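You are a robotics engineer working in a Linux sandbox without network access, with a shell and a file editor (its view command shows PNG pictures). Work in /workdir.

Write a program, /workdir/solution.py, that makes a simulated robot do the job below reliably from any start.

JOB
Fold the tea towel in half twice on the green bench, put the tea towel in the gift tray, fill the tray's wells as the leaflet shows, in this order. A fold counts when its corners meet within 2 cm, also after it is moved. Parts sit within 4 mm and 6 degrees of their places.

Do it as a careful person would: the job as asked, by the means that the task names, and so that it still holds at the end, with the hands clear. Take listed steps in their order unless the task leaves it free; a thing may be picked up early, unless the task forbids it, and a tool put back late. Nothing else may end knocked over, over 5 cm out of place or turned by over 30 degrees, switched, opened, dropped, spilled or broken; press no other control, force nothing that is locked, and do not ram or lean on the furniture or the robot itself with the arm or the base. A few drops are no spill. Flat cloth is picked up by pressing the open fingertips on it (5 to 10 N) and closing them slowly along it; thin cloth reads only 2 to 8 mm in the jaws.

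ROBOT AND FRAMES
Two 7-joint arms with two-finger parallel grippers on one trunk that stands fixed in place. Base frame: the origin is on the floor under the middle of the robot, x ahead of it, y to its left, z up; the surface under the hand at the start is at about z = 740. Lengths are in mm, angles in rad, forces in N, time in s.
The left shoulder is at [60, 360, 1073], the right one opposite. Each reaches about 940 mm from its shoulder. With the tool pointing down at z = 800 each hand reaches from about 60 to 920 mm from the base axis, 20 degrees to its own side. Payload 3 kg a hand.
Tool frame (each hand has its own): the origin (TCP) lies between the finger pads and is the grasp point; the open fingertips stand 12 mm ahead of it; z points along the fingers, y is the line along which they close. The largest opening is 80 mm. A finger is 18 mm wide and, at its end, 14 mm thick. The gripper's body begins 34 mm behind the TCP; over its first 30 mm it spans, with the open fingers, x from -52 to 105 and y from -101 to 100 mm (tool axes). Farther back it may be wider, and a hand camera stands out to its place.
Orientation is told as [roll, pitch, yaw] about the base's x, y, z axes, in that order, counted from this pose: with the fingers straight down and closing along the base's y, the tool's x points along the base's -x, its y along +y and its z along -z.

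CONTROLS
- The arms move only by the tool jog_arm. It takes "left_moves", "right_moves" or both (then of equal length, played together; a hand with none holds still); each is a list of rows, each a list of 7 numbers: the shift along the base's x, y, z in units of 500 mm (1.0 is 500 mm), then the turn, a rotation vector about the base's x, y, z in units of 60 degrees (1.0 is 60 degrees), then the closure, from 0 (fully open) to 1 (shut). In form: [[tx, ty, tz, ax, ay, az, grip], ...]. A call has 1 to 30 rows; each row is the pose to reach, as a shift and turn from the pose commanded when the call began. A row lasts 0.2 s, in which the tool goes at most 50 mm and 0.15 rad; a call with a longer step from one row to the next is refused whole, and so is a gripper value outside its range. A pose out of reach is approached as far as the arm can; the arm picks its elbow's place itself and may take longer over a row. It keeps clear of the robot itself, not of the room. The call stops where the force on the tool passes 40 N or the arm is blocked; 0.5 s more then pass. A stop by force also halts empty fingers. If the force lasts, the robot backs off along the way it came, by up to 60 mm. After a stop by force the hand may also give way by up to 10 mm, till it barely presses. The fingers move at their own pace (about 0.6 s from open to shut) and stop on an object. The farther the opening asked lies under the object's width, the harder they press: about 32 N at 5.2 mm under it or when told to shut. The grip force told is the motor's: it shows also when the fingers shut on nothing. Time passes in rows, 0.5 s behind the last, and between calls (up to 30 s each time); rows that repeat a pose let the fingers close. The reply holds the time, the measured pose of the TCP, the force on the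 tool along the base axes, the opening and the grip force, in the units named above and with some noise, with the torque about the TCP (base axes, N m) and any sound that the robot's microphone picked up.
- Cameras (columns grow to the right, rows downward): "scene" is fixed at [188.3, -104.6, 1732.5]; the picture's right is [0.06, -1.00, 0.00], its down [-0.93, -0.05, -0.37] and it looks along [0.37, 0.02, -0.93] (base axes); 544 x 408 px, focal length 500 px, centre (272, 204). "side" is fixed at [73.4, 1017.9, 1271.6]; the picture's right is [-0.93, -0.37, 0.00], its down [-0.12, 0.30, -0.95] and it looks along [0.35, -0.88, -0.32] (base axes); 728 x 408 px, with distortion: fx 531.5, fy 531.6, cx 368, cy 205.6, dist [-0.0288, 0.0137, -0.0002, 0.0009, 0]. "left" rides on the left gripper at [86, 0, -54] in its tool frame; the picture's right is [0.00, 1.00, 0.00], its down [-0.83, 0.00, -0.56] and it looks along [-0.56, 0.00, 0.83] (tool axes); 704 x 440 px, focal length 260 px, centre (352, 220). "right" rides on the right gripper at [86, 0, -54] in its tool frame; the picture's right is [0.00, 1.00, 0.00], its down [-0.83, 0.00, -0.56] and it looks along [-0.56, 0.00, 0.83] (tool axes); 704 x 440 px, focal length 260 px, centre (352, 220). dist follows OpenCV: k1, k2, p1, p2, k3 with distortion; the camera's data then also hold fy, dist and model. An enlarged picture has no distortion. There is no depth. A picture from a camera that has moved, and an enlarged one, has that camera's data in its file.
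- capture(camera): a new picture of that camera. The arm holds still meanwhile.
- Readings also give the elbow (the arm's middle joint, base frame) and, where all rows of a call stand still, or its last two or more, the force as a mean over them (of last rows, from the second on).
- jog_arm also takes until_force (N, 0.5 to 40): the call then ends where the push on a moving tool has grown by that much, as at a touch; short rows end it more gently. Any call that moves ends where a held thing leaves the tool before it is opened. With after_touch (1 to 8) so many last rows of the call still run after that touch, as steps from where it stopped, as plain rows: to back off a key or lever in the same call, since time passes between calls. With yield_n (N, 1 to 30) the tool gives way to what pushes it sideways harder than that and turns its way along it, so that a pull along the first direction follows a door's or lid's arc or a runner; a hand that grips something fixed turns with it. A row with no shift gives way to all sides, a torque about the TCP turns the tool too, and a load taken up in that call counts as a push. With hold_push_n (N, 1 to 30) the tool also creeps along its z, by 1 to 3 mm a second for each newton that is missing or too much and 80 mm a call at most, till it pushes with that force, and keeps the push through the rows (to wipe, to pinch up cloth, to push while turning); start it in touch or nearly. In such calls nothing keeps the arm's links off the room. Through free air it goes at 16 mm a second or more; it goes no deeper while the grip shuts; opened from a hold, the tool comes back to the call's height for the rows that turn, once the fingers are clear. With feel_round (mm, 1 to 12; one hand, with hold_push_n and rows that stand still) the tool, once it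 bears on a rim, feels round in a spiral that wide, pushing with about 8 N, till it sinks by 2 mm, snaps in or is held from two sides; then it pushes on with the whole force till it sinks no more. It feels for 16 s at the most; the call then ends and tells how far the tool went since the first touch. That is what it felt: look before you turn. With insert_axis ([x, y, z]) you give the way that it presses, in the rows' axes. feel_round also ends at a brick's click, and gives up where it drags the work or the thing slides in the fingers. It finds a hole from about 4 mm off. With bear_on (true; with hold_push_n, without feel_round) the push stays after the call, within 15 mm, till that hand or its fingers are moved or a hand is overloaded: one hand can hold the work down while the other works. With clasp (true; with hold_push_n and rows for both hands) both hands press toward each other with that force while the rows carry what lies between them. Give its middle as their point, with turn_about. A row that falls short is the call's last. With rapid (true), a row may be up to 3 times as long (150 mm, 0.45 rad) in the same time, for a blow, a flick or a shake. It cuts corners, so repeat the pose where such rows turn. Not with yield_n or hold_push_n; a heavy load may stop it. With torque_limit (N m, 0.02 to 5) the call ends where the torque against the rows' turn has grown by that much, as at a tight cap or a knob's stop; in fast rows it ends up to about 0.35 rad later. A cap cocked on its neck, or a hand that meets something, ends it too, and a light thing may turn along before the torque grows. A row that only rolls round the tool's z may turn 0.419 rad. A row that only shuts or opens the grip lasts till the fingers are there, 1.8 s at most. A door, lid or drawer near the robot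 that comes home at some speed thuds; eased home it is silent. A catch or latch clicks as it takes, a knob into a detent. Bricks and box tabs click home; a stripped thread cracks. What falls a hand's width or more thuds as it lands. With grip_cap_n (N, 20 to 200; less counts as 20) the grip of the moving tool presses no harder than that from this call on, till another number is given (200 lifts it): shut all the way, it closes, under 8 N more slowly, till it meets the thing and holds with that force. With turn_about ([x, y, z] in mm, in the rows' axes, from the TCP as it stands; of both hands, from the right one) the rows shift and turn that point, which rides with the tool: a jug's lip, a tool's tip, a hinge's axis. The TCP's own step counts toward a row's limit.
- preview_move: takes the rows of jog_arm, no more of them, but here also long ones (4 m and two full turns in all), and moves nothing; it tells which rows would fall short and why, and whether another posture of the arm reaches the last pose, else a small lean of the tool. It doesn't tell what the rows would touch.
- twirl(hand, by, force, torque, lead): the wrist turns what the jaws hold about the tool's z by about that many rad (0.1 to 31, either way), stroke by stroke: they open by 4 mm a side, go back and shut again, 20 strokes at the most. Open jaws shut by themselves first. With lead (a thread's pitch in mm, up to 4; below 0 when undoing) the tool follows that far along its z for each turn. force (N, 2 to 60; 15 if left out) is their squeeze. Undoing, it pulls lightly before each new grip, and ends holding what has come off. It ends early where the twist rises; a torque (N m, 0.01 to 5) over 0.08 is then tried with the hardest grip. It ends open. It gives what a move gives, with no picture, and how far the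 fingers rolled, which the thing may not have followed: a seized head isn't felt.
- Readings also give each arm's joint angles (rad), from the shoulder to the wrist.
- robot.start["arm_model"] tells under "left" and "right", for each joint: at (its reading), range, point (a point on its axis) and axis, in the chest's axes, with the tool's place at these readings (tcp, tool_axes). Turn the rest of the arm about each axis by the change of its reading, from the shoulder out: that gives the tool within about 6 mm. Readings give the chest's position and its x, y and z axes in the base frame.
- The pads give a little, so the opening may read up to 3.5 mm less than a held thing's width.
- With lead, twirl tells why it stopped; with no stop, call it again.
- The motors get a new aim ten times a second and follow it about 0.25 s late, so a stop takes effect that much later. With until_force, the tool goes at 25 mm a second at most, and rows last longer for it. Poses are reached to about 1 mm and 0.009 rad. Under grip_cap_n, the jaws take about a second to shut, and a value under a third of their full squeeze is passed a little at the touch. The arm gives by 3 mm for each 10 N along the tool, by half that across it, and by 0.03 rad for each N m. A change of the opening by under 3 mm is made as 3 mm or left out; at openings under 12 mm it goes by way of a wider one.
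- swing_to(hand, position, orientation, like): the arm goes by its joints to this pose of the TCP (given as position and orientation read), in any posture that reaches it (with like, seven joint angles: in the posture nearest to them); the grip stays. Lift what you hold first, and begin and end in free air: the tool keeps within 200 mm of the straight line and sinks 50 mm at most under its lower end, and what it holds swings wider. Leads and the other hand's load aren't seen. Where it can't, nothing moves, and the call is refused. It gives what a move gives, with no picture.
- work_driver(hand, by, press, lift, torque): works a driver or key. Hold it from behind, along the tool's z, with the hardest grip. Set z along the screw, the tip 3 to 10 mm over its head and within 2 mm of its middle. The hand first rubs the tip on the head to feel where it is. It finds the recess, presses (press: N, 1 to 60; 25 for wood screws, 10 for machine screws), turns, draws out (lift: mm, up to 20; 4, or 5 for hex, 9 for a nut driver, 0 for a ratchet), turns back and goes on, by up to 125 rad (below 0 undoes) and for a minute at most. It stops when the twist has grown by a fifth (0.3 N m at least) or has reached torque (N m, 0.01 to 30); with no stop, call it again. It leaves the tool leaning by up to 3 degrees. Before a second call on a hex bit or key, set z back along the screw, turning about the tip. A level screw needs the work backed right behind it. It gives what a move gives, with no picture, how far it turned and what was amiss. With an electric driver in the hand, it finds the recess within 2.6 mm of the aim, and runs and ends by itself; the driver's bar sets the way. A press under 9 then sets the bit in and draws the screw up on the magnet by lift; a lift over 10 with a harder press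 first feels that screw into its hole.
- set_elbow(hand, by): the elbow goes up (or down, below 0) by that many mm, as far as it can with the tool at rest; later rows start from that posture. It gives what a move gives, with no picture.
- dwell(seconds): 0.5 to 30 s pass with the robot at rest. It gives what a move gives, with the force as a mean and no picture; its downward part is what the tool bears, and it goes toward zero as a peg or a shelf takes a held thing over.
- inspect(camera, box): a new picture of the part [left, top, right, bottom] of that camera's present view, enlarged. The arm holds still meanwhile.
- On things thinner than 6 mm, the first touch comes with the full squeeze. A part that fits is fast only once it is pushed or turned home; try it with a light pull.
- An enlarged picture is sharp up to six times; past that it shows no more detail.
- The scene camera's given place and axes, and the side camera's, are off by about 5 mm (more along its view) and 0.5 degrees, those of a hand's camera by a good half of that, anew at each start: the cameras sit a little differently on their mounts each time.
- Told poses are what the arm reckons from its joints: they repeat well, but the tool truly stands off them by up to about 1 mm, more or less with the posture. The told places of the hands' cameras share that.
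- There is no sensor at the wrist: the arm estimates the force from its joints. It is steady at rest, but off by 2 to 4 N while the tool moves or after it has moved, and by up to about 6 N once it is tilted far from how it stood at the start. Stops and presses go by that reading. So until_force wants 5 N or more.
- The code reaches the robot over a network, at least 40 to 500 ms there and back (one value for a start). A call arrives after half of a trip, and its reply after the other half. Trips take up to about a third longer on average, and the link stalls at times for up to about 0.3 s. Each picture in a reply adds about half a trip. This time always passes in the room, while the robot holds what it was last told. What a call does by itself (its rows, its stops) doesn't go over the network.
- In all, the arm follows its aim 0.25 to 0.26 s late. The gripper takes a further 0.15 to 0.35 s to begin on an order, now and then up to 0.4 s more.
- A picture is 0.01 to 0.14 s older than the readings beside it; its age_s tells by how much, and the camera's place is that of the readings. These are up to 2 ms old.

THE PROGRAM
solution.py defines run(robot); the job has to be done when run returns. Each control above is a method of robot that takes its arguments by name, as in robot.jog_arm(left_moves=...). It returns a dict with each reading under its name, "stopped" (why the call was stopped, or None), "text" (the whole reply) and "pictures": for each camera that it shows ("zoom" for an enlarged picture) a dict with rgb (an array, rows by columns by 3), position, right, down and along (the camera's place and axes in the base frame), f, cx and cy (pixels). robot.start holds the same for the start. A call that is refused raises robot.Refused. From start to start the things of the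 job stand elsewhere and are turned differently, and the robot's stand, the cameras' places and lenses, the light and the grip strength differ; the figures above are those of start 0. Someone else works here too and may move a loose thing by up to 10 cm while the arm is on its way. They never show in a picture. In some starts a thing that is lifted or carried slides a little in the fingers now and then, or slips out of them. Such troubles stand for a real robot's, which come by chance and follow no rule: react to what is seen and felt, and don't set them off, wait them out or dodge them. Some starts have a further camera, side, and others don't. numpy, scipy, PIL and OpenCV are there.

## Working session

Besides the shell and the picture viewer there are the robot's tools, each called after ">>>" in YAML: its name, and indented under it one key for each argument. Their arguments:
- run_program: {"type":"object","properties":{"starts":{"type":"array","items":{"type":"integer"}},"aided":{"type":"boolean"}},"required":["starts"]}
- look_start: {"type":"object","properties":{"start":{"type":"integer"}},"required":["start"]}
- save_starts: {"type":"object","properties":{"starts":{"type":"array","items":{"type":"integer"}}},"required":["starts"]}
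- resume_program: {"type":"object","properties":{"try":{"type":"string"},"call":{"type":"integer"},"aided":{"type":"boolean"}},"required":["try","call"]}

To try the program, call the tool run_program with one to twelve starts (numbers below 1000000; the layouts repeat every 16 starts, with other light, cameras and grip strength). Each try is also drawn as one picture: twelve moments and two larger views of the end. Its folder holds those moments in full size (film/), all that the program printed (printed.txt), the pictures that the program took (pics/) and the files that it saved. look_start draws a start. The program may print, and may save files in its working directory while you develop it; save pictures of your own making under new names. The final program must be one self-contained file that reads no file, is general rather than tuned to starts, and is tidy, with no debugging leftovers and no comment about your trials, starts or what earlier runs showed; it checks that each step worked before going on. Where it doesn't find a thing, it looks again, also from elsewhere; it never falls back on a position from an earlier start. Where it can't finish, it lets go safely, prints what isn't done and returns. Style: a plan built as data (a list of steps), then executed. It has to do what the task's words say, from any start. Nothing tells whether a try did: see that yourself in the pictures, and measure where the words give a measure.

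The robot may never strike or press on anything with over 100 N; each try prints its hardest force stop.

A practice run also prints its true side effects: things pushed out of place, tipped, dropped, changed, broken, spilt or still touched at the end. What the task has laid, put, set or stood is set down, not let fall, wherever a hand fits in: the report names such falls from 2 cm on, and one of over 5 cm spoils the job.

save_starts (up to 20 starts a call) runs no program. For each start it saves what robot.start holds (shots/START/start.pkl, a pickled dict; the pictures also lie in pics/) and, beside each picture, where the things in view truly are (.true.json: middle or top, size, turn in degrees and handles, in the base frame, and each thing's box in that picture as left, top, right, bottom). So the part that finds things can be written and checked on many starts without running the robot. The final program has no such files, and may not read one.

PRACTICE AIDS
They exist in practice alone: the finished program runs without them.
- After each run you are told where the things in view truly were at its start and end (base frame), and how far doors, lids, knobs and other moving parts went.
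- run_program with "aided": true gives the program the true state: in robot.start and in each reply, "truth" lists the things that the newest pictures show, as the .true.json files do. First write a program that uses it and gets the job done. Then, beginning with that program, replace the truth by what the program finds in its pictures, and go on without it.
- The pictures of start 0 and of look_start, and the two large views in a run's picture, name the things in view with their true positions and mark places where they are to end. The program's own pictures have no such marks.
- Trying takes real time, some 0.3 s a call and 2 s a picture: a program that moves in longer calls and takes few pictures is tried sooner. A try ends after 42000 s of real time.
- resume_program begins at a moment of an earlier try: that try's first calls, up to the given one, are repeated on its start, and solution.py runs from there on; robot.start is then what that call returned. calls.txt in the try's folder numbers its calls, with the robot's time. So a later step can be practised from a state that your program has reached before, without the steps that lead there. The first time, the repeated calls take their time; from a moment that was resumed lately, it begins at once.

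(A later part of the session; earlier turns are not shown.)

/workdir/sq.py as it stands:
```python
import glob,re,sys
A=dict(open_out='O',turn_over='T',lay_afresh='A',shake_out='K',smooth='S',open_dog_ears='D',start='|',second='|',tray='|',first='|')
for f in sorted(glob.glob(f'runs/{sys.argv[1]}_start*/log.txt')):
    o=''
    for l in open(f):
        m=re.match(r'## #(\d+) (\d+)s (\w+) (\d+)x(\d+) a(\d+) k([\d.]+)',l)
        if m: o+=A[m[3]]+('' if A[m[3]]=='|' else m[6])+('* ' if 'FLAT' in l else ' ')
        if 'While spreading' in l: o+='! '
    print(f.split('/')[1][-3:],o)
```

>>> run_program:
  starts: [152,153,154,157,161,162,163,167,133,139,117,121]
  aided: true

```text
start 152: the program ran to its end; ended at 881 s after 364 calls; force stops 0; side effects: none; picture: runs/166_start152/film.png
truly, at the start (base frame, mm): tea towel middle [589.0, 253.0, 759.0], its own corners [[551.0, 177.0, 741.0], [627.0, 156.0, 741.0], [574.0, 331.0, 741.0], [508.0, 360.0, 741.0]], 26% lying open; green bench top [745.0, 0.0, 740.0], turned 90.0 degrees; gift tray top [550.0, -243.0, 744.0], turned 90.0 degrees; copper cup middle [661.0, -60.0, 770.0], turned 137.0 degrees; copper cup middle [758.0, -225.0, 770.0], turned -139.0 degrees; tea tin middle [805.0, -10.0, 775.0], turned 116.0 degrees; pocket flask middle [778.0, -418.0, 820.0], turned 134.0 degrees; gift tray middle [550.0, -280.0, 757.0], turned -90.0 degrees
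truly, at the end (base frame, mm): tea towel middle [563.0, 260.0, 742.0], its own corners [[434.0, 26.0, 741.0], [587.0, 46.0, 759.0], [594.0, 489.0, 742.0], [421.0, 484.0, 741.0]], 74% lying open; green bench top [745.0, 0.0, 740.0], turned 90.0 degrees; gift tray top [550.0, -243.0, 744.0], turned 90.0 degrees; copper cup middle [561.0, -571.0, 770.0], turned 139.0 degrees; copper cup middle [758.0, -225.0, 770.0], turned -139.0 degrees; tea tin middle [650.0, -572.0, 775.0], turned 113.0 degrees; pocket flask middle [441.0, -571.0, 820.0], turned 133.0 degrees

start 153: the program ran to its end; ended at 872 s after 356 calls; force stops 0; side effects: none; picture: runs/166_start153/film.png
truly, at the start (base frame, mm): tea towel middle [618.0, 42.0, 757.0], its own corners [[529.0, 1.0, 741.0], [578.0, -72.0, 741.0], [660.0, 151.0, 741.0], [642.0, 190.0, 741.0]], 26% lying open; green bench top [795.0, -100.0, 740.0], turned 90.0 degrees; gift tray top [600.0, -343.0, 744.0], turned 90.0 degrees; copper cup middle [803.0, -202.0, 770.0], turned -45.0 degrees; copper cup middle [733.0, -113.0, 770.0], turned -43.0 degrees; tea tin middle [883.0, -505.0, 775.0], turned 59.0 degrees; pocket flask middle [805.0, -439.0, 820.0], turned 115.0 degrees
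truly, at the end (base frame, mm): tea towel middle [665.0, 187.0, 744.0], its own corners [[537.0, 418.0, 744.0], [825.0, 376.0, 753.0], [805.0, -34.0, 741.0], [516.0, -30.0, 746.0]], 85% lying open; green bench top [795.0, -100.0, 740.0], turned 90.0 degrees; gift tray top [600.0, -343.0, 744.0], turned 90.0 degrees; copper cup middle [699.0, -651.0, 770.0], turned -48.0 degrees; copper cup middle [548.0, -576.0, 770.0], turned -41.0 degrees; tea tin middle [607.0, -650.0, 775.0], turned 87.0 degrees; pocket flask middle [488.0, -652.0, 820.0], turned 116.0 degrees

start 154: the program ran to its end; ended at 854 s after 353 calls; force stops 4, the hardest at 87 N; side effects: none; picture: runs/166_start154/film.png
truly, at the start (base frame, mm): tea towel middle [442.0, 311.0, 760.0], its own corners [[369.0, 252.0, 741.0], [430.0, 189.0, 743.0], [471.0, 426.0, 741.0], [377.0, 399.0, 741.0]], 25% lying open; green bench top [645.0, 100.0, 740.0], turned 90.0 degrees; gift tray top [450.0, -143.0, 744.0], turned 90.0 degrees; copper cup middle [710.0, -24.0, 770.0], turned 68.0 degrees; copper cup middle [703.0, -132.0, 770.0], turned 119.0 degrees; tea tin middle [498.0, 54.0, 775.0], turned 158.0 degrees; pocket flask middle [541.0, 152.0, 820.0], turned -77.0 degrees; gift tray middle [450.0, -180.0, 757.0], turned -90.0 degrees; gift leaflet middle [871.0, 0.0, 873.0], turned -91.0 degrees; large mug box middle [940.0, -340.0, 840.0], turned -88.0 degrees
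truly, at the end (base frame, mm): tea towel middle [488.0, 330.0, 742.0], its own corners [[650.0, 99.0, 741.0], [331.0, 111.0, 755.0], [325.0, 558.0, 743.0], [650.0, 556.0, 741.0]], 100% lying open; green bench top [645.0, 100.0, 740.0], turned 90.0 degrees; gift tray top [450.0, -143.0, 744.0], turned 90.0 degrees; copper cup middle [401.0, -467.0, 770.0], turned 70.0 degrees; copper cup middle [703.0, -132.0, 770.0], turned 119.0 degrees; tea tin middle [491.0, -467.0, 775.0], turned 147.0 degrees; pocket flask middle [580.0, -468.0, 820.0], turned -78.0 degrees

start 157: the program ran to its end; ended at 877 s after 363 calls; force stops 0; side effects: none; picture: runs/166_start157/film.png
truly, at the start (base frame, mm): tea towel middle [535.0, 164.0, 758.0], its own corners [[487.0, 84.0, 741.0], [578.0, 65.0, 742.0], [505.0, 246.0, 741.0], [397.0, 157.0, 743.0]], 27% lying open; green bench top [695.0, -50.0, 740.0], turned 90.0 degrees; gift tray top [500.0, -293.0, 744.0], turned 90.0 degrees; copper cup middle [558.0, -52.0, 770.0], turned 6.0 degrees; copper cup middle [664.0, -107.0, 770.0], turned -70.0 degrees; tea tin middle [742.0, -363.0, 775.0], turned -110.0 degrees; pocket flask middle [721.0, -209.0, 820.0], turned -83.0 degrees; gift tray middle [500.0, -330.0, 757.0], turned -90.0 degrees
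truly, at the end (base frame, mm): tea towel middle [497.0, -303.0, 750.0], its own corners [[389.0, -230.0, 751.0], [393.0, -230.0, 745.0], [395.0, -230.0, 747.0], [392.0, -228.0, 746.0]], 25% lying open; green bench top [695.0, -50.0, 740.0], turned 90.0 degrees; gift tray top [500.0, -293.0, 744.0], turned 90.0 degrees; copper cup middle [694.0, -623.0, 770.0], turned 3.0 degrees; copper cup middle [603.0, -622.0, 770.0], turned -72.0 degrees; tea tin middle [393.0, -622.0, 775.0], turned -108.0 degrees; pocket flask middle [483.0, -622.0, 820.0], turned -81.0 degrees; gift tray middle [500.0, -330.0, 757.0], turned -90.0 degrees

start 161: the program ran to its end; ended at 680 s after 303 calls; force stops 0; side effects: none; picture: runs/166_start161/film.png
truly, at the start (base frame, mm): tea towel middle [582.0, 227.0, 761.0], its own corners [[524.0, 174.0, 741.0], [620.0, 85.0, 760.0], [581.0, 300.0, 741.0], [516.0, 327.0, 741.0]], 23% lying open; green bench top [695.0, 50.0, 740.0], turned 90.0 degrees; gift tray top [500.0, -193.0, 744.0], turned 90.0 degrees; copper cup middle [716.0, -289.0, 770.0], turned -160.0 degrees; copper cup middle [691.0, -25.0, 770.0], turned 61.0 degrees; tea tin middle [722.0, -112.0, 775.0], turned 131.0 degrees; pocket flask middle [613.0, 61.0, 820.0], turned 61.0 degrees; gift tray middle [500.0, -230.0, 757.0], turned -90.0 degrees
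truly, at the end (base frame, mm): tea towel middle [500.0, -203.0, 750.0], its own corners [[392.0, -130.0, 749.0], [394.0, -128.0, 754.0], [394.0, -134.0, 754.0], [393.0, -131.0, 747.0]], 24% lying open; green bench top [695.0, 50.0, 740.0], turned 90.0 degrees; gift tray top [500.0, -193.0, 744.0], turned 90.0 degrees; copper cup middle [716.0, -289.0, 770.0], turned -160.0 degrees; copper cup middle [482.0, -519.0, 770.0], turned 58.0 degrees; tea tin middle [391.0, -519.0, 775.0], turned 131.0 degrees; pocket flask middle [572.0, -519.0, 820.0], turned 58.0 degrees; gift tray middle [500.0, -230.0, 757.0], turned -90.0 degrees

start 162: the program ran to its end; ended at 1052 s after 416 calls; force stops 0; side effects: none; picture: runs/166_start162/film.png
truly, at the start (base frame, mm): tea towel middle [666.0, 248.0, 759.0], its own corners [[600.0, 189.0, 741.0], [662.0, 140.0, 741.0], [646.0, 372.0, 741.0], [665.0, 402.0, 741.0]], 25% lying open; green bench top [795.0, 50.0, 740.0], turned 90.0 degrees; gift tray top [600.0, -193.0, 744.0], turned 90.0 degrees; copper cup middle [806.0, -86.0, 770.0], turned -12.0 degrees; copper cup middle [777.0, 85.0, 770.0], turned -46.0 degrees; tea tin middle [791.0, -182.0, 775.0], turned -96.0 degrees; pocket flask middle [907.0, -266.0, 820.0], turned -160.0 degrees; gift tray middle [600.0, -230.0, 757.0], turned -90.0 degrees
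truly, at the end (base frame, mm): tea towel middle [679.0, 184.0, 745.0], its own corners [[792.0, 378.0, 754.0], [594.0, 419.0, 741.0], [493.0, -12.0, 749.0], [782.0, -27.0, 765.0]], 78% lying open; green bench top [795.0, 50.0, 740.0], turned 90.0 degrees; gift tray top [600.0, -193.0, 744.0], turned 90.0 degrees; copper cup middle [698.0, -523.0, 770.0], turned -19.0 degrees; copper cup middle [789.0, -523.0, 770.0], turned -79.0 degrees; tea tin middle [609.0, -523.0, 775.0], turned -98.0 degrees; pocket flask middle [488.0, -523.0, 820.0], turned -159.0 degrees

start 163: the program ran to its end; ended at 858 s after 372 calls; force stops 0; side effects: none; picture: runs/166_start163/film.png
truly, at the start (base frame, mm): tea towel middle [570.0, 185.0, 756.0], its own corners [[531.0, 103.0, 741.0], [623.0, 82.0, 741.0], [521.0, 299.0, 741.0], [490.0, 235.0, 743.0]], 27% lying open; green bench top [795.0, 0.0, 740.0], turned 90.0 degrees; gift tray top [600.0, -243.0, 744.0], turned 90.0 degrees; copper cup middle [926.0, -311.0, 770.0], turned -48.0 degrees; copper cup middle [694.0, -3.0, 770.0], turned 41.0 degrees; tea tin middle [827.0, -456.0, 775.0], turned 28.0 degrees; pocket flask middle [841.0, -196.0, 820.0], turned 140.0 degrees; gift tray middle [600.0, -280.0, 757.0], turned -90.0 degrees
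truly, at the end (base frame, mm): tea towel middle [606.0, -248.0, 751.0], its own corners [[503.0, -170.0, 747.0], [498.0, -173.0, 748.0], [491.0, -190.0, 752.0], [504.0, -169.0, 746.0]], 25% lying open; green bench top [795.0, 0.0, 740.0], turned 90.0 degrees; gift tray top [600.0, -243.0, 744.0], turned 90.0 degrees; copper cup middle [574.0, -571.0, 770.0], turned -50.0 degrees; copper cup middle [726.0, -497.0, 770.0], turned 44.0 degrees; tea tin middle [483.0, -571.0, 775.0], turned 26.0 degrees; pocket flask middle [665.0, -571.0, 820.0], turned 138.0 degrees; gift tray middle [600.0, -280.0, 757.0], turned -90.0 degrees

start 167: the program ran to its end; ended at 876 s after 321 calls; force stops 0; side effects: none; picture: runs/166_start167/film.png
truly, at the start (base frame, mm): tea towel middle [551.0, 345.0, 758.0], its own corners [[474.0, 295.0, 741.0], [547.0, 245.0, 741.0], [571.0, 463.0, 741.0], [491.0, 441.0, 748.0]], 27% lying open; green bench top [645.0, 100.0, 740.0], turned 90.0 degrees; gift tray top [450.0, -143.0, 744.0], turned 90.0 degrees; copper cup middle [656.0, -18.0, 770.0], turned 32.0 degrees; copper cup middle [499.0, 68.0, 770.0], turned -149.0 degrees; tea tin middle [680.0, -127.0, 775.0], turned 78.0 degrees; pocket flask middle [647.0, -230.0, 820.0], turned -120.0 degrees; gift tray middle [450.0, -180.0, 757.0], turned -90.0 degrees; large mug box middle [940.0, -340.0, 840.0], turned -88.0 degrees; gift leaflet middle [871.0, 72.0, 873.0], turned -81.0 degrees
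truly, at the end (base frame, mm): tea towel middle [475.0, 314.0, 754.0], its own corners [[518.0, 266.0, 747.0], [429.0, 190.0, 767.0], [487.0, 355.0, 741.0], [480.0, 397.0, 741.0]], 33% lying open; green bench top [645.0, 100.0, 740.0], turned 90.0 degrees; gift tray top [450.0, -143.0, 744.0], turned 90.0 degrees; copper cup middle [585.0, -471.0, 770.0], turned 30.0 degrees; copper cup middle [675.0, -471.0, 770.0], turned -146.0 degrees; tea tin middle [495.0, -471.0, 775.0], turned 77.0 degrees; pocket flask middle [375.0, -470.0, 820.0], turned -117.0 degrees

start 133: the program ran to its end; ended at 776 s after 292 calls; force stops 0; side effects: none; picture: runs/166_start133/film.png
truly, at the start (base frame, mm): tea towel middle [630.0, 260.0, 760.0], its own corners [[572.0, 206.0, 741.0], [625.0, 150.0, 745.0], [634.0, 376.0, 741.0], [561.0, 388.0, 741.0]], 26% lying open; green bench top [745.0, 0.0, 740.0], turned 90.0 degrees; gift tray top [550.0, -243.0, 744.0], turned 90.0 degrees; copper cup middle [668.0, 50.0, 770.0], turned -118.0 degrees; copper cup middle [748.0, -82.0, 770.0], turned 30.0 degrees; tea tin middle [806.0, 41.0, 775.0], turned -99.0 degrees; pocket flask middle [802.0, -287.0, 820.0], turned 8.0 degrees; gift tray middle [550.0, -280.0, 757.0], turned -90.0 degrees
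truly, at the end (base frame, mm): tea towel middle [551.0, -251.0, 749.0], its own corners [[440.0, -185.0, 745.0], [435.0, -201.0, 745.0], [430.0, -207.0, 750.0], [444.0, -169.0, 758.0]], 26% lying open; green bench top [745.0, 0.0, 740.0], turned 90.0 degrees; gift tray top [550.0, -243.0, 744.0], turned 90.0 degrees; copper cup middle [569.0, -484.0, 770.0], turned -122.0 degrees; copper cup middle [600.0, -564.0, 770.0], turned 33.0 degrees; tea tin middle [711.0, -564.0, 775.0], turned -145.0 degrees; pocket flask middle [487.0, -551.0, 820.0], turned 8.0 degrees; gift tray middle [550.0, -280.0, 757.0], turned -90.0 degrees

start 139: the program ran to its end; ended at 893 s after 356 calls; force stops 0; side effects: none; picture: runs/166_start139/film.png
truly, at the start (base frame, mm): tea towel middle [606.0, 225.0, 758.0], its own corners [[545.0, 158.0, 741.0], [632.0, 135.0, 741.0], [597.0, 332.0, 741.0], [502.0, 306.0, 742.0]], 28% lying open; green bench top [795.0, -50.0, 740.0], turned 90.0 degrees; gift tray top [600.0, -293.0, 744.0], turned 90.0 degrees; copper cup middle [757.0, -24.0, 770.0], turned 55.0 degrees; copper cup middle [896.0, -395.0, 770.0], turned 104.0 degrees; tea tin middle [797.0, -207.0, 775.0], turned 108.0 degrees; pocket flask middle [798.0, -325.0, 820.0], turned 95.0 degrees; gift tray middle [600.0, -330.0, 757.0], turned -90.0 degrees; gift leaflet middle [957.0, -23.0, 873.0], turned -89.0 degrees
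truly, at the end (base frame, mm): tea towel middle [620.0, 186.0, 742.0], its own corners [[778.0, 413.0, 742.0], [456.0, 408.0, 741.0], [463.0, 16.0, 741.0], [780.0, -40.0, 741.0]], 94% lying open; green bench top [795.0, -50.0, 740.0], turned 90.0 degrees; gift tray top [600.0, -293.0, 744.0], turned 90.0 degrees; copper cup middle [635.0, -549.0, 770.0], turned 57.0 degrees; copper cup middle [485.0, -624.0, 770.0], turned 104.0 degrees; tea tin middle [693.0, -623.0, 775.0], turned 108.0 degrees; pocket flask middle [574.0, -623.0, 820.0], turned 94.0 degrees

start 117: the program ran to its end; ended at 633 s after 288 calls; force stops 0; side effects: none; picture: runs/166_start117/film.png
truly, at the start (base frame, mm): tea towel middle [630.0, 260.0, 760.0], its own corners [[572.0, 206.0, 741.0], [625.0, 150.0, 745.0], [634.0, 376.0, 741.0], [561.0, 388.0, 741.0]], 26% lying open; green bench top [745.0, 0.0, 740.0], turned 90.0 degrees; gift tray top [550.0, -243.0, 744.0], turned 90.0 degrees; copper cup middle [668.0, 50.0, 770.0], turned -118.0 degrees; copper cup middle [748.0, -82.0, 770.0], turned 30.0 degrees; tea tin middle [806.0, 41.0, 775.0], turned -99.0 degrees; pocket flask middle [802.0, -287.0, 820.0], turned 8.0 degrees; gift tray middle [550.0, -280.0, 757.0], turned -90.0 degrees
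truly, at the end (base frame, mm): tea towel middle [536.0, -243.0, 748.0], its own corners [[422.0, -188.0, 751.0], [422.0, -178.0, 745.0], [423.0, -177.0, 749.0], [421.0, -175.0, 755.0]], 26% lying open; green bench top [745.0, 0.0, 740.0], turned 90.0 degrees; gift tray top [550.0, -243.0, 744.0], turned 90.0 degrees; copper cup middle [737.0, -559.0, 770.0], turned -117.0 degrees; copper cup middle [556.0, -559.0, 770.0], turned 32.0 degrees; tea tin middle [647.0, -559.0, 775.0], turned -67.0 degrees; pocket flask middle [437.0, -559.0, 820.0], turned 9.0 degrees; gift tray middle [550.0, -280.0, 757.0], turned -90.0 degrees

start 121: the program ran to its end; ended at 889 s after 306 calls; force stops 0; side effects: gt flask on the floor; picture: runs/166_start121/film.png
truly, at the start (base frame, mm): tea towel middle [618.0, 42.0, 757.0], its own corners [[529.0, 1.0, 741.0], [578.0, -72.0, 741.0], [660.0, 151.0, 741.0], [642.0, 190.0, 741.0]], 26% lying open; green bench top [795.0, -100.0, 740.0], turned 90.0 degrees; gift tray top [600.0, -343.0, 744.0], turned 90.0 degrees; copper cup middle [803.0, -202.0, 770.0], turned -45.0 degrees; copper cup middle [733.0, -113.0, 770.0], turned -43.0 degrees; tea tin middle [883.0, -505.0, 775.0], turned 59.0 degrees; pocket flask middle [805.0, -439.0, 820.0], turned 115.0 degrees
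truly, at the end (base frame, mm): tea towel middle [620.0, 194.0, 741.0], its own corners [[461.0, -34.0, 741.0], [785.0, -30.0, 741.0], [782.0, 421.0, 741.0], [456.0, 421.0, 741.0]], 100% lying open; green bench top [795.0, -100.0, 740.0], turned 90.0 degrees; gift tray top [600.0, -343.0, 744.0], turned 90.0 degrees; copper cup middle [579.0, -672.0, 770.0], turned -47.0 degrees; copper cup middle [670.0, -672.0, 770.0], turned -44.0 degrees; tea tin middle [491.0, -671.0, 775.0], turned 62.0 degrees; pocket flask middle [299.0, -637.0, 24.0], turned 78.0 degrees
```

```bash
cd /workdir; python sq.py 166 | cut -c1-900; cat ln.sh; grep -n "^##" runs/166_start121/log.txt | head -14
```

```text
117 | O92 A102* 
121 | O89 A103* 
133 | O95 A103* 
139 | O53 O52 O91 A98 
152 | O93 A103 S103 T77 D78 A104 S103* T78 
153 | O79 T69 O88 
154 | ! O31 O82 T63 A104 S104 T78 D78 A104 S102 
157 | O88 A93 O93 A103* 
161 | O99 A104* 
162 | O89 A104* | O33 K26 K28 O84 
163 | O97 A105 S105 T79 D79 A106* 
167 | O54 O88 A103* | K35 
#!/bin/bash
# ln.sh run_start from to [hand]
awk -v a=$2 -v b=$3 '$1+0>=a && $1+0<=b && $1 ~ /^[0-9]+$/' runs/$1/log.txt | sed -E 's/jog_arm //; s/stopped in row ([0-9]+) \(([lr])[a-z]* hand\): /!\1\2 /; s/the force on the tool passed its limit at //; s/\(the readings[^|]*//; s/; the commanded[^|]*//; s/the force on the tool changed by as much as was asked/touch/' | { case "$4" in l) sed -E 's/\| r .*J[-0-9.,]*//';; r) sed -E 's/\| l [^|]*//';; *) cat;; esac; } | cut -c1-${W:-200}
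46:## #43 99s Could not stand the parts clear of the folding place: the right hand stayed 77 mm short: stopped in row 19 (right hand): the held thing left the tool; the commanded pose is now the measured one.
86:## #82 204s survey only ['tea tin', 'copper cup', 'copper cup']
96:## #91 233s  lower tea tin 1.0 up7
131:## #125 332s survey only ['tea tin', 'copper cup', 'copper cup']
141:## #134 357s  lower copper cup -0.1 up7
176:## #168 455s survey only ['tea tin', 'copper cup', 'copper cup']
185:## #176 479s  lower copper cup -0.2 up7
220:## #210 580s survey only ['tea tin', 'copper cup', 'copper cup']
224:## #213 588s start 298x188 a29 k3.0 N362 F407 R82 L100 z[0,0,0,0] 
236:## #220 612s  gath [59]
244:## #225 629s  diag h348
253:## #231 648s  gath [59]
254:## #231 648s  pleats [6.7, 4.0]
261:## #234 662s  diag 407
```

View /workdir/runs/166_start121/film.png

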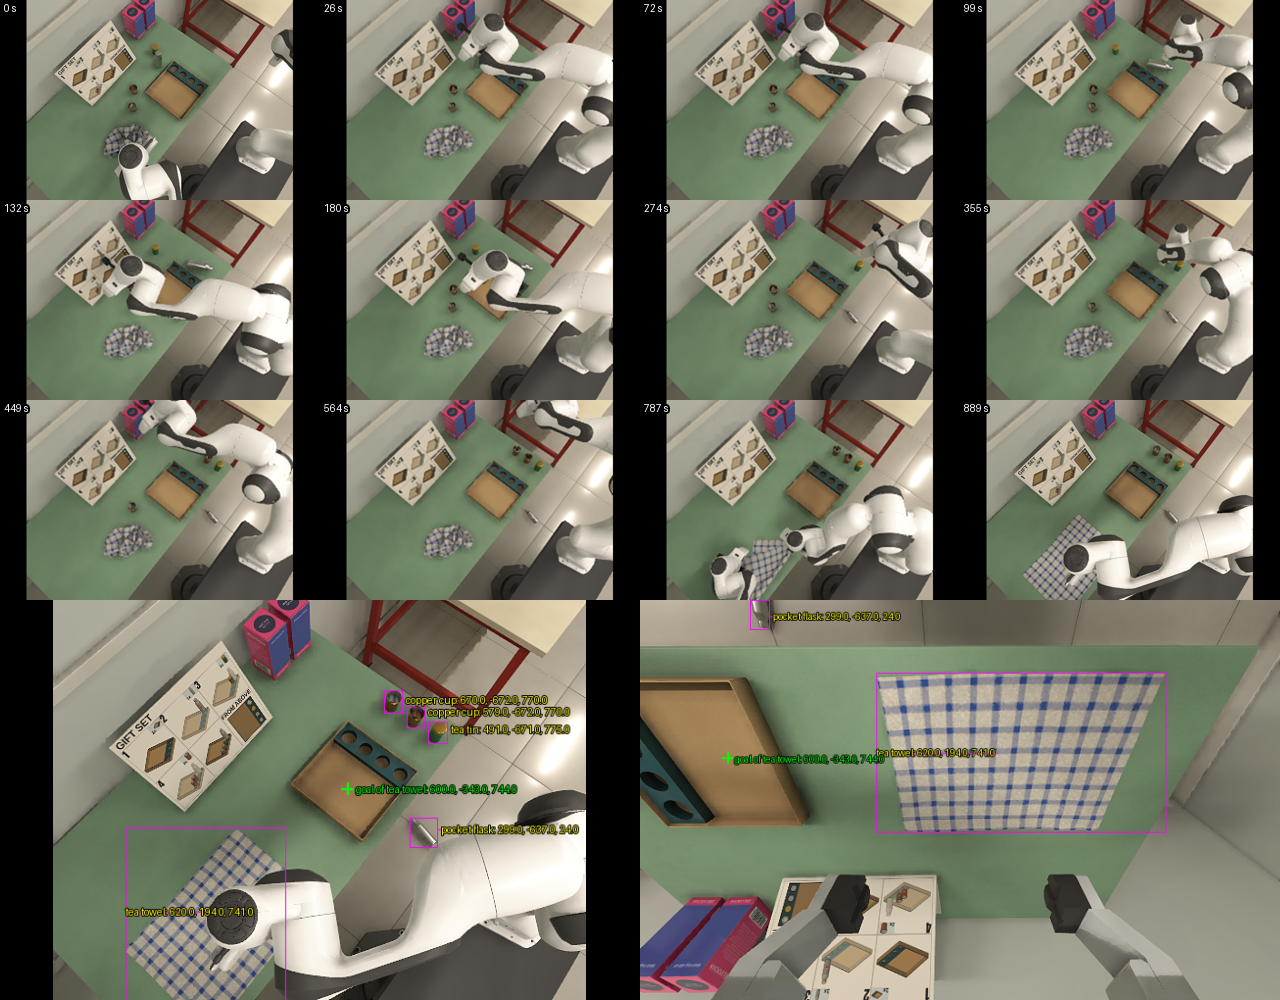

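```bash
cd /workdir && ./ln.sh 166_start121 36 48 r; echo; grep -c "" /dev/null; echo carries $(cat runs/1[2-6]*/log.txt | grep -c "^## .* lower "); grep -H "left the tool" runs/*/log.txt | grep -E "bring|seat|lower|put_back" | grep -v "^.*##" | sed -E 's/\| l [^|]*//' | cut -c1-260; echo; grep -H "^## .* lower " runs/1[0-6]*/log.txt | awk '{ if ($(NF-1)+0>3) print }' | cut -c1-100; echo; cat runs/1[5-6]*/log.txt | grep "^## .* lower " | awk '{print $5,$6,($NF=="up7"?"low":"high")}' | sort | uniq -c
```

```text
36 swing_to survey>untwist>swing t=79  | r [768 -577 1100] F[1 0 -1] w80.0 J-0.7,0.4,0.5,-0.1,-3.1
37 bring>pinpoint>travel t=86  | r [800 -456 1013] F[-1 -1 0] w55.0 J-0.1,0.7,0.0,-0.0,-0.5
38 bring>pinpoint>travel t=88  | r [804 -440 989] F[1 -1 0] w55.0 J-0.1,0.7,-0.0,0.0,-0.1
39 capture set_aside>bring>pinpoint
40 clear_bench>set_aside>bring t=90  | r [805 -438 922] F[1 -0 0] w55.0 J-0.1,0.8,-0.0,0.0,-0.1
41 clear_bench>set_aside>bring t=93  | r [805 -438 889] F[0 -1 1] w55.0 J-0.1,0.8,-0.0,0.0,-0.1
42 set_aside>bring>set_jaws t=95  | r [805 -438 889] F[0 -1 1] w31.5 J-0.1,0.8,-0.0,0.0,-0.1
43 clear_bench>set_aside>bring t=99 !19r the held thing left the tool| r [562 -649 896] F[0 -0 -1] w0.0 J-0.4,0.3,-0.1,0.1,-0.5
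44 put_back>release>set_jaws t=101  | r [562 -649 896] F[-0 -0 -1] w55.2 J-0.4,0.3,-0.1,0.1,-0.5
45 let_go>put_back>release t=103  | r [561 -649 966] F[1 0 -2] w55.2 J-0.4,0.2,-0.1,0.0,-0.5
46 let_go>put_back>release t=104  | r [562 -649 1001] F[-0 2 0] w55.2 J-0.4,0.2,-0.1,0.0,-0.5
47 let_go>put_down>let_go t=105  | r [562 -649 1000] F[1 1 1] w55.2 J-0.4,0.2,-0.1,0.0,-0.5
48 put_down>let_go>set_jaws t=106  | r [562 -649 1000] F[1 1 1] w80.0 J-0.4,0.2,-0.1,0.0,-0.5

0
carries 524
runs/059_start2/log.txt:42 jog_arm <genexpr>>set_aside>bring t=88 stopped in row 7 (right hand): the held thing left the tool; the commanded pose is now the measured one | r [771 1 851] F[1 -1 -0] w0.0
runs/062_start41/log.txt:42 jog_arm <genexpr>>set_aside>bring t=79 stopped in row 6 (right hand): the held thing left the tool; the commanded pose is now the measured one | r [777 -489 941] F[1 2 2] w0.0 J0.5,1.0,-1.0,0.8,-0.5
runs/062_start44/log.txt:42 jog_arm <genexpr>>set_aside>bring t=77 stopped in row 4 (right hand): the held thing left the tool; the commanded pose is now the measured one | r [619 -110 941] F[0 -0 -0] w0.0 J0.9,0.4,-0.5,0.3,0.2
runs/062_start44/log.txt:114 jog_arm <genexpr>>set_aside>bring t=218 stopped in row 10 (right hand): the held thing left the tool; the commanded pose is now the measured one | r [622 -240 842] F[-1 0 -1] w24.0 J2.3,-0.8,-2.1,-1.0,0.8
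runs/062_start47/log.txt:64 jog_arm <genexpr>>set_aside>bring t=121 stopped in row 5 (right hand): the held thing left the tool; the commanded pose is now the measured one | r [645 -10 842] F[1 0 -1] w0.0 J1.0,0.8,-0.6,0.5,0.2
runs/120_start84/log.txt:44 jog_arm clear_bench>set_aside>bring t=86 stopped in row 6 (right hand): the held thing left the tool; the commanded pose is now the measured one | r [578 -50 806] F[0 -1 -0] w0.0 J0.3,0.6,0.2,-0.2,0.7
runs/162_start118/log.txt:537 jog_arm fill_well>seat>bring t=1288 stopped in row 3 (right hand): the held thing left the tool; the commanded pose is now the measured one | r [597 -428 937] F[-1 0 2] w0.0 J-0.1,0.2,-0.0,0.0,-0.1
runs/166_start121/log.txt:43 jog_arm clear_bench>set_aside>bring t=99 stopped in row 19 (right hand): the held thing left the tool; the commanded pose is now the measured one | r [562 -649 896] F[0 -0 -1] w0.0 J-0.4,0.3,-0.1,0.1,-0.5

runs/107_start61/log.txt:## #344 823s  lower tea tin 27.1 up48
runs/107_start61/log.txt:## #348 846s  lower tea tin 6.8 up48
runs/107_start63/log.txt:## #547 1257s  lower copper cup 17.1 up48
runs/107_start69/log.txt:## #108 218s  lower copper cup 5.8 up7
runs/120_start84/log.txt:## #75 148s  lower tea tin 7.1 up9
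runs/135_start94/log.txt:## #140 269s  lower copper cup 6.4 up7
runs/135_start97/log.txt:## #296 691s  lower tea tin 21.7 up48
runs/135_start98/log.txt:## #514 1189s  lower copper cup 28.4 up48
runs/135_start98/log.txt:## #518 1213s  lower copper cup 6.5 up48
runs/159_start110/log.txt:## #90 174s  lower copper cup 7.6 up7
runs/162_start116/log.txt:## #71 163s  lower copper cup 7.3 up17
runs/162_start122/log.txt:## #630 1582s  lower copper cup 17.8 up48
runs/162_start122/log.txt:## #633 1587s  lower copper cup 17.7 up48
runs/162_start122/log.txt:## #636 1592s  lower copper cup 16.5 up48
runs/162_start122/log.txt:## #639 1597s  lower copper cup 17.3 up48
runs/162_start122/log.txt:## #642 1602s  lower copper cup 17.7 up48
runs/162_start122/log.txt:## #680 1689s  lower copper cup 18.0 up48
runs/162_start122/log.txt:## #683 1693s  lower copper cup 17.4 up48
runs/162_start122/log.txt:## #686 1698s  lower copper cup 18.0 up48
runs/162_start122/log.txt:## #689 1703s  lower copper cup 17.7 up48
runs/162_start122/log.txt:## #692 1708s  lower copper cup 17.5 up48
runs/162_start122/log.txt:## #730 1796s  lower copper cup 17.7 up48
runs/162_start122/log.txt:## #733 1800s  lower copper cup 16.5 up48
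runs/162_start122/log.txt:## #736 1805s  lower copper cup 17.5 up48
runs/162_start122/log.txt:## #739 1810s  lower copper cup 17.4 up48
runs/162_start122/log.txt:## #742 1814s  lower copper cup 16.8 up48
runs/162_start122/log.txt:## #780 1905s  lower copper cup 17.0 up48
runs/162_start122/log.txt:## #783 1909s  lower copper cup 21.5 up48
runs/163_start128/log.txt:## #91 176s  lower copper cup 6.7 up7
runs/163_start130/log.txt:## #45 82s  lower pocket flask 7.1 up7
runs/163_start130/log.txt:## #124 279s  lower copper cup 5.8 up7
runs/163_start133/log.txt:## #90 215s  lower tea tin 7.0 up7
runs/163_start135/log.txt:## #678 1537s  lower copper cup 17.9 up48
runs/163_start135/log.txt:## #681 1541s  lower copper cup 17.5 up48
runs/163_start135/log.txt:## #684 1545s  lower copper cup 17.5 up48
runs/163_start135/log.txt:## #718 1608s  lower copper cup 16.7 up48
runs/163_start135/log.txt:## #721 1612s  lower copper cup 19.0 up48
runs/163_start135/log.txt:## #724 1616s  lower copper cup 18.0 up48
runs/163_start135/log.txt:## #758 1677s  lower copper cup 17.0 up48
runs/163_start135/log.txt:## #761 1681s  lower copper cup 17.4 up48
runs/163_start135/log.txt:## #764 1685s  lower copper cup 16.8 up48
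runs/163_start137/log.txt:## #564 1318s  lower copper cup 4.4 up48
runs/164_start122/log.txt:## #148 357s  lower copper cup 10.8 up48
runs/164_start122/log.txt:## #185 431s  lower pocket flask 7.6 up7
runs/164_start122/log.txt:## #204 457s  lower pocket flask 5.6 up7
runs/164_start122/log.txt:## #217 475s  lower pocket flask 6.5 up7
runs/164_start135/log.txt:## #190 335s  lower pocket flask 6.3 up7
runs/164_start135/log.txt:## #211 357s  lower pocket flask 6.0 up7
runs/164_start135/log.txt:## #230 377s  lower pocket flask 6.5 up7
runs/165_start156/log.txt:## #594 1442s  lower tea tin 13.1 up48
runs/165_start161/log.txt:## #322 711s  lower tea tin 28.4 up48
runs/165_start161/log.txt:## #326 734s  lower tea tin 8.6 up48
runs/165_start167/log.txt:## #414 1132s  lower copper cup 17.3 up48
runs/166_start133/log.txt:## #46 107s  lower pocket flask 7.0 up7
runs/166_start133/log.txt:## #71 166s  lower copper cup 3.4 up7
runs/166_start133/log.txt:## #121 286s  lower copper cup 3.2 up7

      1 5.6 0 high
      1 6.0 15 high
      1 6.3 16 high
      1 6.5 0 high
      1 6.5 14 high
      1 7.6 7 high
     87 copper cup high
    112 copper cup low
     31 pocket flask high
     70 pocket flask low
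     29 tea tin high
     67 tea tin low
```

```bash
cd /workdir && grep -n "limit" runs/166_start154/log.txt | cut -c1-330; sed -n 40,46p runs/166_start121/calls.txt | cut -c1-300; ls runs/166_start121 runs/166_start121/film
```

```text
360:260 jog_arm take_hold>pleat>press t=652 stopped in row 3 (left hand): the force on the tool passed its limit at 71 N (the readings are from after the stop); the commanded pose is now the measured one | l [380 470 754] F[-0 -0 5] w35.7 J-0.4,0.3,0.0,-0.1,-1.6 | r [466 85 754] F[1 -1 3] w35.5 J0.7,0.7,0.1,-0.2,-0.8
368:265 jog_arm take_hold>pleat>press t=660 stopped in row 3 (left hand): the force on the tool passed its limit at 62 N (the readings are from after the stop); the commanded pose is now the measured one | l [382 471 754] F[2 2 2] w46.6 J-0.4,0.3,0.0,-0.1,-1.6 | r [466 85 776] F[1 1 1] w2.4 J0.7,0.6,0.2,-0.2,-0.8
414:295 jog_arm take_hold>pleat>press t=726 stopped in row 3 (left hand): the force on the tool passed its limit at 87 N (the readings are from after the stop); the commanded pose is now the measured one | l [388 538 754] F[1 0 9] w41.3 J-0.5,0.4,-0.0,0.1,-2.1 | r [399 121 754] F[1 -1 2] w33.7 J0.7,0.7,0.2,-0.3,-0.5
455:320 jog_arm take_hold>pleat>press t=785 stopped in row 3 (left hand): the force on the tool passed its limit at 57 N (the readings are from after the stop); the commanded pose is now the measured one | l [354 532 754] F[1 -0 2] w35.7 J-0.5,0.3,-0.0,0.0,-2.1 | r [354 133 754] F[0 1 2] w35.9 J0.9,0.6,0.1,-0.2,-0.4
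40 90.3 s jog_arm
41 92.7 s jog_arm
42 94.8 s jog_arm
43 99.4 s jog_arm
44 101.1 s jog_arm
45 102.6 s jog_arm
46 103.8 s jog_arm
runs/166_start121:
calls.txt
film
film.png
log.txt
pics
printed.txt
solution.py
views.png

runs/166_start121/film:
00_0s.png
01_26s.png
02_72s.png
03_99s.png
04_132s.png
05_180s.png
06_274s.png
07_355s.png
08_449s.png
09_564s.png
10_787s.png
11_889s.png
```

```bash
cd /workdir && python - <<'E'
from dev import *
ims=[cv2.imread(f'runs/166_start121/film/{n}.png') for n in ('02_72s','03_99s','04_132s')]
print(ims[0].shape)
h,w=ims[0].shape[:2]
a=np.hstack([cv2.resize(i[int(h*.05):int(h*.55),int(w*.5):int(w*.9)],(440,410),interpolation=cv2.INTER_CUBIC) for i in ims])
cv2.imwrite('v/a.png',a)
E
./ln.sh 166_start133 42 48 r; ./ln.sh 163_start130 42 47 r;  ./ln.sh 120_start84 42 46 r; ./ln.sh 162_start118 535 539 r; sed -n '/^537 /,/^640 /p' runs/162_start118/log.txt | grep "^##" | head -4
```

```text
(400, 640, 3)
42 clear_bench>set_aside>bring t=96  | r [800 -287 888] F[-0 -1 1] w55.1 J0.1,0.8,-0.1,0.1,0.1
43 set_aside>bring>set_jaws t=98  | r [800 -287 888] F[-0 -1 0] w31.2 J0.1,0.8,-0.1,0.1,0.1
44 clear_bench>set_aside>bring t=104  | r [440 -562 896] F[1 -0 -0] w31.5 J-0.2,-0.0,-0.2,-0.0,-0.5
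45 clear_bench>set_aside>lower t=106 !2r touch| r [440 -562 896] F[0 -1 -0] w31.5 J-0.2,-0.0,-0.2,-0.0,-0.5
46 clear_bench>set_aside>lower t=107 !3r touch| r [440 -563 896] F[0 -1 -0] w31.5 J-0.2,-0.0,-0.2,-0.0,-0.5
47 clear_bench>set_aside>straighten t=110  | r [464 -562 896] F[-2 -1 3] w31.2 J-0.2,0.0,-0.2,0.0,-0.5
48 set_aside>release>set_jaws t=111  | r [464 -562 895] F[-0 -2 1] w55.5 J-0.2,0.0,-0.2,0.0,-0.5
42 set_aside>bring>set_jaws t=75  | r [906 -265 890] F[3 2 5] w32.0 J0.3,1.0,-0.3,0.4,-0.1
43 clear_bench>set_aside>bring t=80  | r [488 -515 896] F[2 2 1] w31.4 J-1.8,0.4,1.4,0.2,-0.7
44 clear_bench>set_aside>lower t=81 !2r touch| r [489 -515 896] F[2 2 2] w31.4 J-1.8,0.4,1.4,0.2,-0.7
45 clear_bench>set_aside>lower t=82 !2r touch| r [489 -515 896] F[2 2 4] w31.4 J-1.8,0.4,1.4,0.2,-0.7
46 set_aside>release>set_jaws t=84  | r [489 -515 896] F[2 1 3] w54.5 J-1.8,0.4,1.4,0.2,-0.7
47 clear_bench>set_aside>release t=85  | r [489 -515 965] F[4 2 -0] w54.5 J-2.6,0.3,2.1,0.1,-0.6
42 clear_bench>set_aside>bring t=83  | r [488 -8 799] F[0 0 0] w65.1 J0.4,0.5,0.2,-0.3,0.9
43 set_aside>bring>set_jaws t=85  | r [488 -8 799] F[1 0 0] w42.4 J0.4,0.5,0.2,-0.3,0.9
44 clear_bench>set_aside>bring t=86 !6r the held thing left the tool| r [578 -50 806] F[0 -1 -0] w0.0 J0.3,0.6,0.2,-0.2,0.7
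45 put_back>release>set_jaws t=88  | r [578 -50 806] F[1 -2 -1] w64.8 J0.3,0.6,0.2,-0.2,0.7
46 let_go>put_back>release t=89  | r [578 -51 876] F[0 2 -2] w64.8 J0.3,0.4,0.3,-0.2,0.7
535 fill_well>seat>bring t=1285  | r [600 -430 893] F[-2 1 4] w54.5 J-0.1,0.3,-0.0,0.0,-0.1
536 seat>bring>set_jaws t=1287  | r [600 -430 893] F[-2 1 4] w31.7 J-0.1,0.3,-0.0,0.0,-0.1
537 fill_well>seat>bring t=1288 !3r the held thing left the tool| r [597 -428 937] F[-1 0 2] w0.0 J-0.1,0.2,-0.0,0.0,-0.1
538 put_back>release>set_jaws t=1289  | r [597 -429 937] F[-1 -1 2] w54.5 J-0.1,0.2,-0.0,0.0,-0.1
539 let_go>put_back>release t=1290  | r [597 -428 1008] F[-1 -1 2] w54.5 J-0.1,0.1,-0.0,-0.0,-0.1
## #537 1288s Could not stand the pocket flask in well 1: the pocket flask is not between the fingers.
## #580 1374s  lower pocket flask -0.4 up44
## #618 1451s  lower pocket flask 0.0 up44
```

View /workdir/v/a.png

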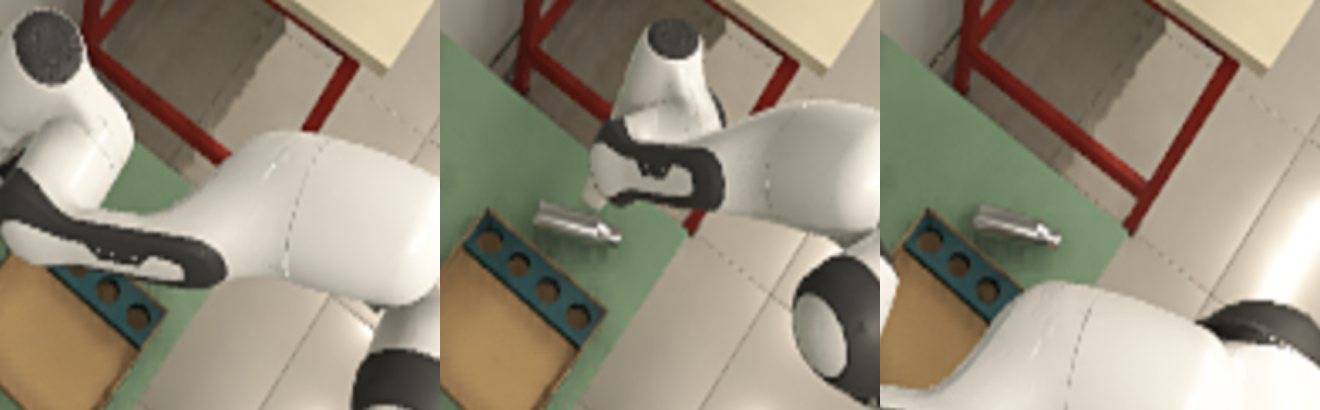

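```bash
cd /workdir && cat > fst.py <<'E'
import glob,re,numpy as np,collections,sys
rows=[]
for f in sorted(glob.glob('runs/1[3-9]*/log.txt')):
    prev=None
    for l in open(f):
        if not l[0].isdigit(): continue
        if '>press' in l.split(' t=')[0] and l.split(' t=')[0].endswith('press'):
            m=re.search(r'row (\d+) \((\w+) hand\): the force on the tool passed its limit at (\d+)',l)
            P=re.findall(r'\| [lr] \[([^\]]*)\] F\[([^\]]*)\] w([\d.]+) J([-\d.,]+)',l); Q=re.findall(r'\| [lr] \[([^\]]*)\] F\[([^\]]*)\] w([\d.]+)',prev)
            if len(P)==2 and len(Q)==2:
              both=all(float(p[0].split()[2])<770 for p in P)
              for h,p,q,sy in zip(('left','right'),P,Q,(360,-360)):
                x=np.array(p[0].split(),float)
                if x[2]<770: rows.append(dict(run=f.split('/')[1],n=l.split()[0],kind=l.split()[2].split('>')[-2],h=h,d=np.hypot(x[0]-60,x[1]-sy),x=x,both=both,f=int(m[3]) if m and m[2]==h else 0,row=int(m[1]) if m else 0,w0=float(q[2]),f0=float(q[1].split()[2]),z0=float(q[0].split()[2]),J=np.array(p[3].split(','),float),touch='changed by' in prev))
        prev=l
if __name__=='__main__':
    S=[r for r in rows if r['f']]
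    print(len(rows),len(S),sorted(r['f'] for r in S)); print(collections.Counter((r['kind'],r['h'],r['row'],r['both']) for r in S))
    for kind in 'pleat','rake','unpleat':
      for h in 'left','right':
        print(kind,h,[(lo,sum(r['f']>0 for r in R),len(R)) for lo in range(250,800,50) for R in [[r for r in rows if r['kind']==kind and r['h']==h and lo<=r['d']<lo+50]] if R])
    for r in S:
        if r['f']>58: print(r['run'],r['n'],r['kind'],r['h'],round(r['d']),r['x'],r['f'],'w0',r['w0'],'f0',r['f0'],'z0',r['z0'],r['J'],r['touch'])
E
python fst.py
```

```text
3479 51 [40, 40, 44, 46, 48, 48, 48, 48, 49, 49, 51, 51, 51, 52, 53, 53, 53, 54, 55, 55, 55, 55, 55, 56, 56, 56, 56, 57, 57, 58, 59, 59, 61, 61, 61, 62, 62, 63, 65, 66, 67, 69, 69, 70, 70, 71, 71, 75, 75, 76, 87]
Counter({('pleat', 'left', 3, True): 31, ('pleat', 'left', 7, True): 3, ('pleat', 'left', 5, True): 3, ('pleat', 'left', 4, False): 2, ('pleat', 'left', 3, False): 2, ('unpleat', 'left', 6, True): 2, ('pleat', 'left', 4, True): 2, ('pleat', 'left', 6, True): 2, ('pleat', 'left', 6, False): 1, ('unpleat', 'left', 4, True): 1, ('iron', 'left', 6, True): 1, ('pleat', 'left', 2, True): 1})
pleat left [(250, 1, 1), (300, 22, 56), (350, 22, 105), (400, 2, 189), (450, 0, 260), (500, 0, 228), (550, 0, 199), (600, 0, 98), (650, 0, 40), (700, 0, 23)]
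pleat right [(300, 0, 1), (350, 0, 5), (400, 0, 8), (450, 0, 11), (500, 0, 70), (550, 0, 164), (600, 0, 166), (650, 0, 148), (700, 0, 246), (750, 0, 120)]
rake left [(350, 0, 2), (400, 0, 3), (450, 0, 2), (500, 0, 2), (550, 0, 19), (600, 0, 24), (650, 0, 35), (700, 0, 22)]
rake right [(400, 0, 20), (450, 0, 34), (500, 0, 47), (550, 0, 4), (600, 0, 2), (650, 0, 2)]
unpleat left [(550, 0, 1), (600, 2, 42), (650, 1, 57), (700, 0, 42)]
unpleat right [(750, 0, 74)]
135_start100 215 pleat left 330 [343. 530. 755.] 61 w0 45.9 f0 1.0 z0 754.0 [-0.5  0.3  0.   0.  -2.1] False
135_start100 426 pleat left 347 [353. 546. 754.] 75 w0 54.0 f0 0.0 z0 754.0 [-0.4  0.3 -0.   0.6 -2.6] False
135_start87 300 pleat left 381 [401. 530. 754.] 69 w0 54.0 f0 -0.0 z0 754.0 [-0.7  0.4  0.1 -0.5 -1.6] False
135_start87 326 pleat left 338 [359. 518. 754.] 69 w0 46.4 f0 0.0 z0 754.0 [-0.4  0.3 -0.   0.2 -2.2] False
135_start92 209 pleat left 389 [420. 507. 754.] 76 w0 46.0 f0 1.0 z0 754.0 [-0.4  0.4  0.  -0.1 -1.9] False
135_start92 262 pleat left 342 [358. 528. 754.] 75 w0 46.0 f0 5.0 z0 754.0 [-0.6  0.3 -0.  -0.3 -1.8] False
159_start108 166 pleat left 340 [400. 356. 755.] 66 w0 79.9 f0 13.0 z0 755.0 [-0.1  0.3  0.  -0.2 -1.4] False
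159_start110 253 pleat left 405 [458. 433. 754.] 61 w0 45.9 f0 9.0 z0 754.0 [-0.3  0.4  0.1 -0.2 -1.6] False
162_start116 212 pleat left 355 [382. 509. 755.] 71 w0 45.9 f0 1.0 z0 755.0 [-0.4  0.3 -0.   0.2 -2.1] False
162_start116 257 pleat left 336 [342. 542. 755.] 67 w0 45.9 f0 1.0 z0 755.0 [-0.4  0.3  0.   0.5 -2.5] False
162_start116 296 pleat left 348 [358. 540. 755.] 59 w0 53.5 f0 0.0 z0 755.0 [-0.3  0.3 -0.1  0.7 -2.5] False
162_start116 401 pleat left 373 [383. 546. 755.] 59 w0 54.5 f0 2.0 z0 755.0 [-0.5  0.3 -0.   0.2 -2.2] False
162_start116 416 pleat left 335 [342. 540. 755.] 70 w0 45.9 f0 0.0 z0 755.0 [-0.5  0.3  0.   0.4 -2.5] False
162_start116 421 pleat left 335 [342. 540. 754.] 62 w0 56.4 f0 3.0 z0 755.0 [-0.5  0.3  0.   0.4 -2.4] True
162_start124 260 pleat left 334 [353. 521. 754.] 61 w0 45.8 f0 4.0 z0 754.0 [-0.6  0.3 -0.  -0.6 -1.6] False
163_start138 595 pleat left 346 [365. 524. 754.] 63 w0 45.5 f0 0.0 z0 754.0 [-0.3  0.3 -0.1  0.7 -2.6] False
164_start140 216 unpleat left 608 [645. 524. 753.] 70 w0 2.6 f0 2.0 z0 754.0 [-0.3  0.7  0.  -0.1 -1.8] False
165_start164 300 pleat left 316 [339. 508. 755.] 65 w0 53.8 f0 3.0 z0 754.0 [-0.5  0.3  0.   0.2 -2.2] False
166_start154 260 pleat left 338 [380. 470. 754.] 71 w0 45.7 f0 0.0 z0 754.0 [-0.4  0.3  0.  -0.1 -1.6] False
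166_start154 265 pleat left 341 [382. 471. 754.] 62 w0 56.4 f0 1.0 z0 754.0 [-0.4  0.3  0.  -0.1 -1.6] False
166_start154 295 pleat left 373 [388. 538. 754.] 87 w0 54.1 f0 1.0 z0 754.0 [-0.5  0.4 -0.   0.1 -2.1] False
```

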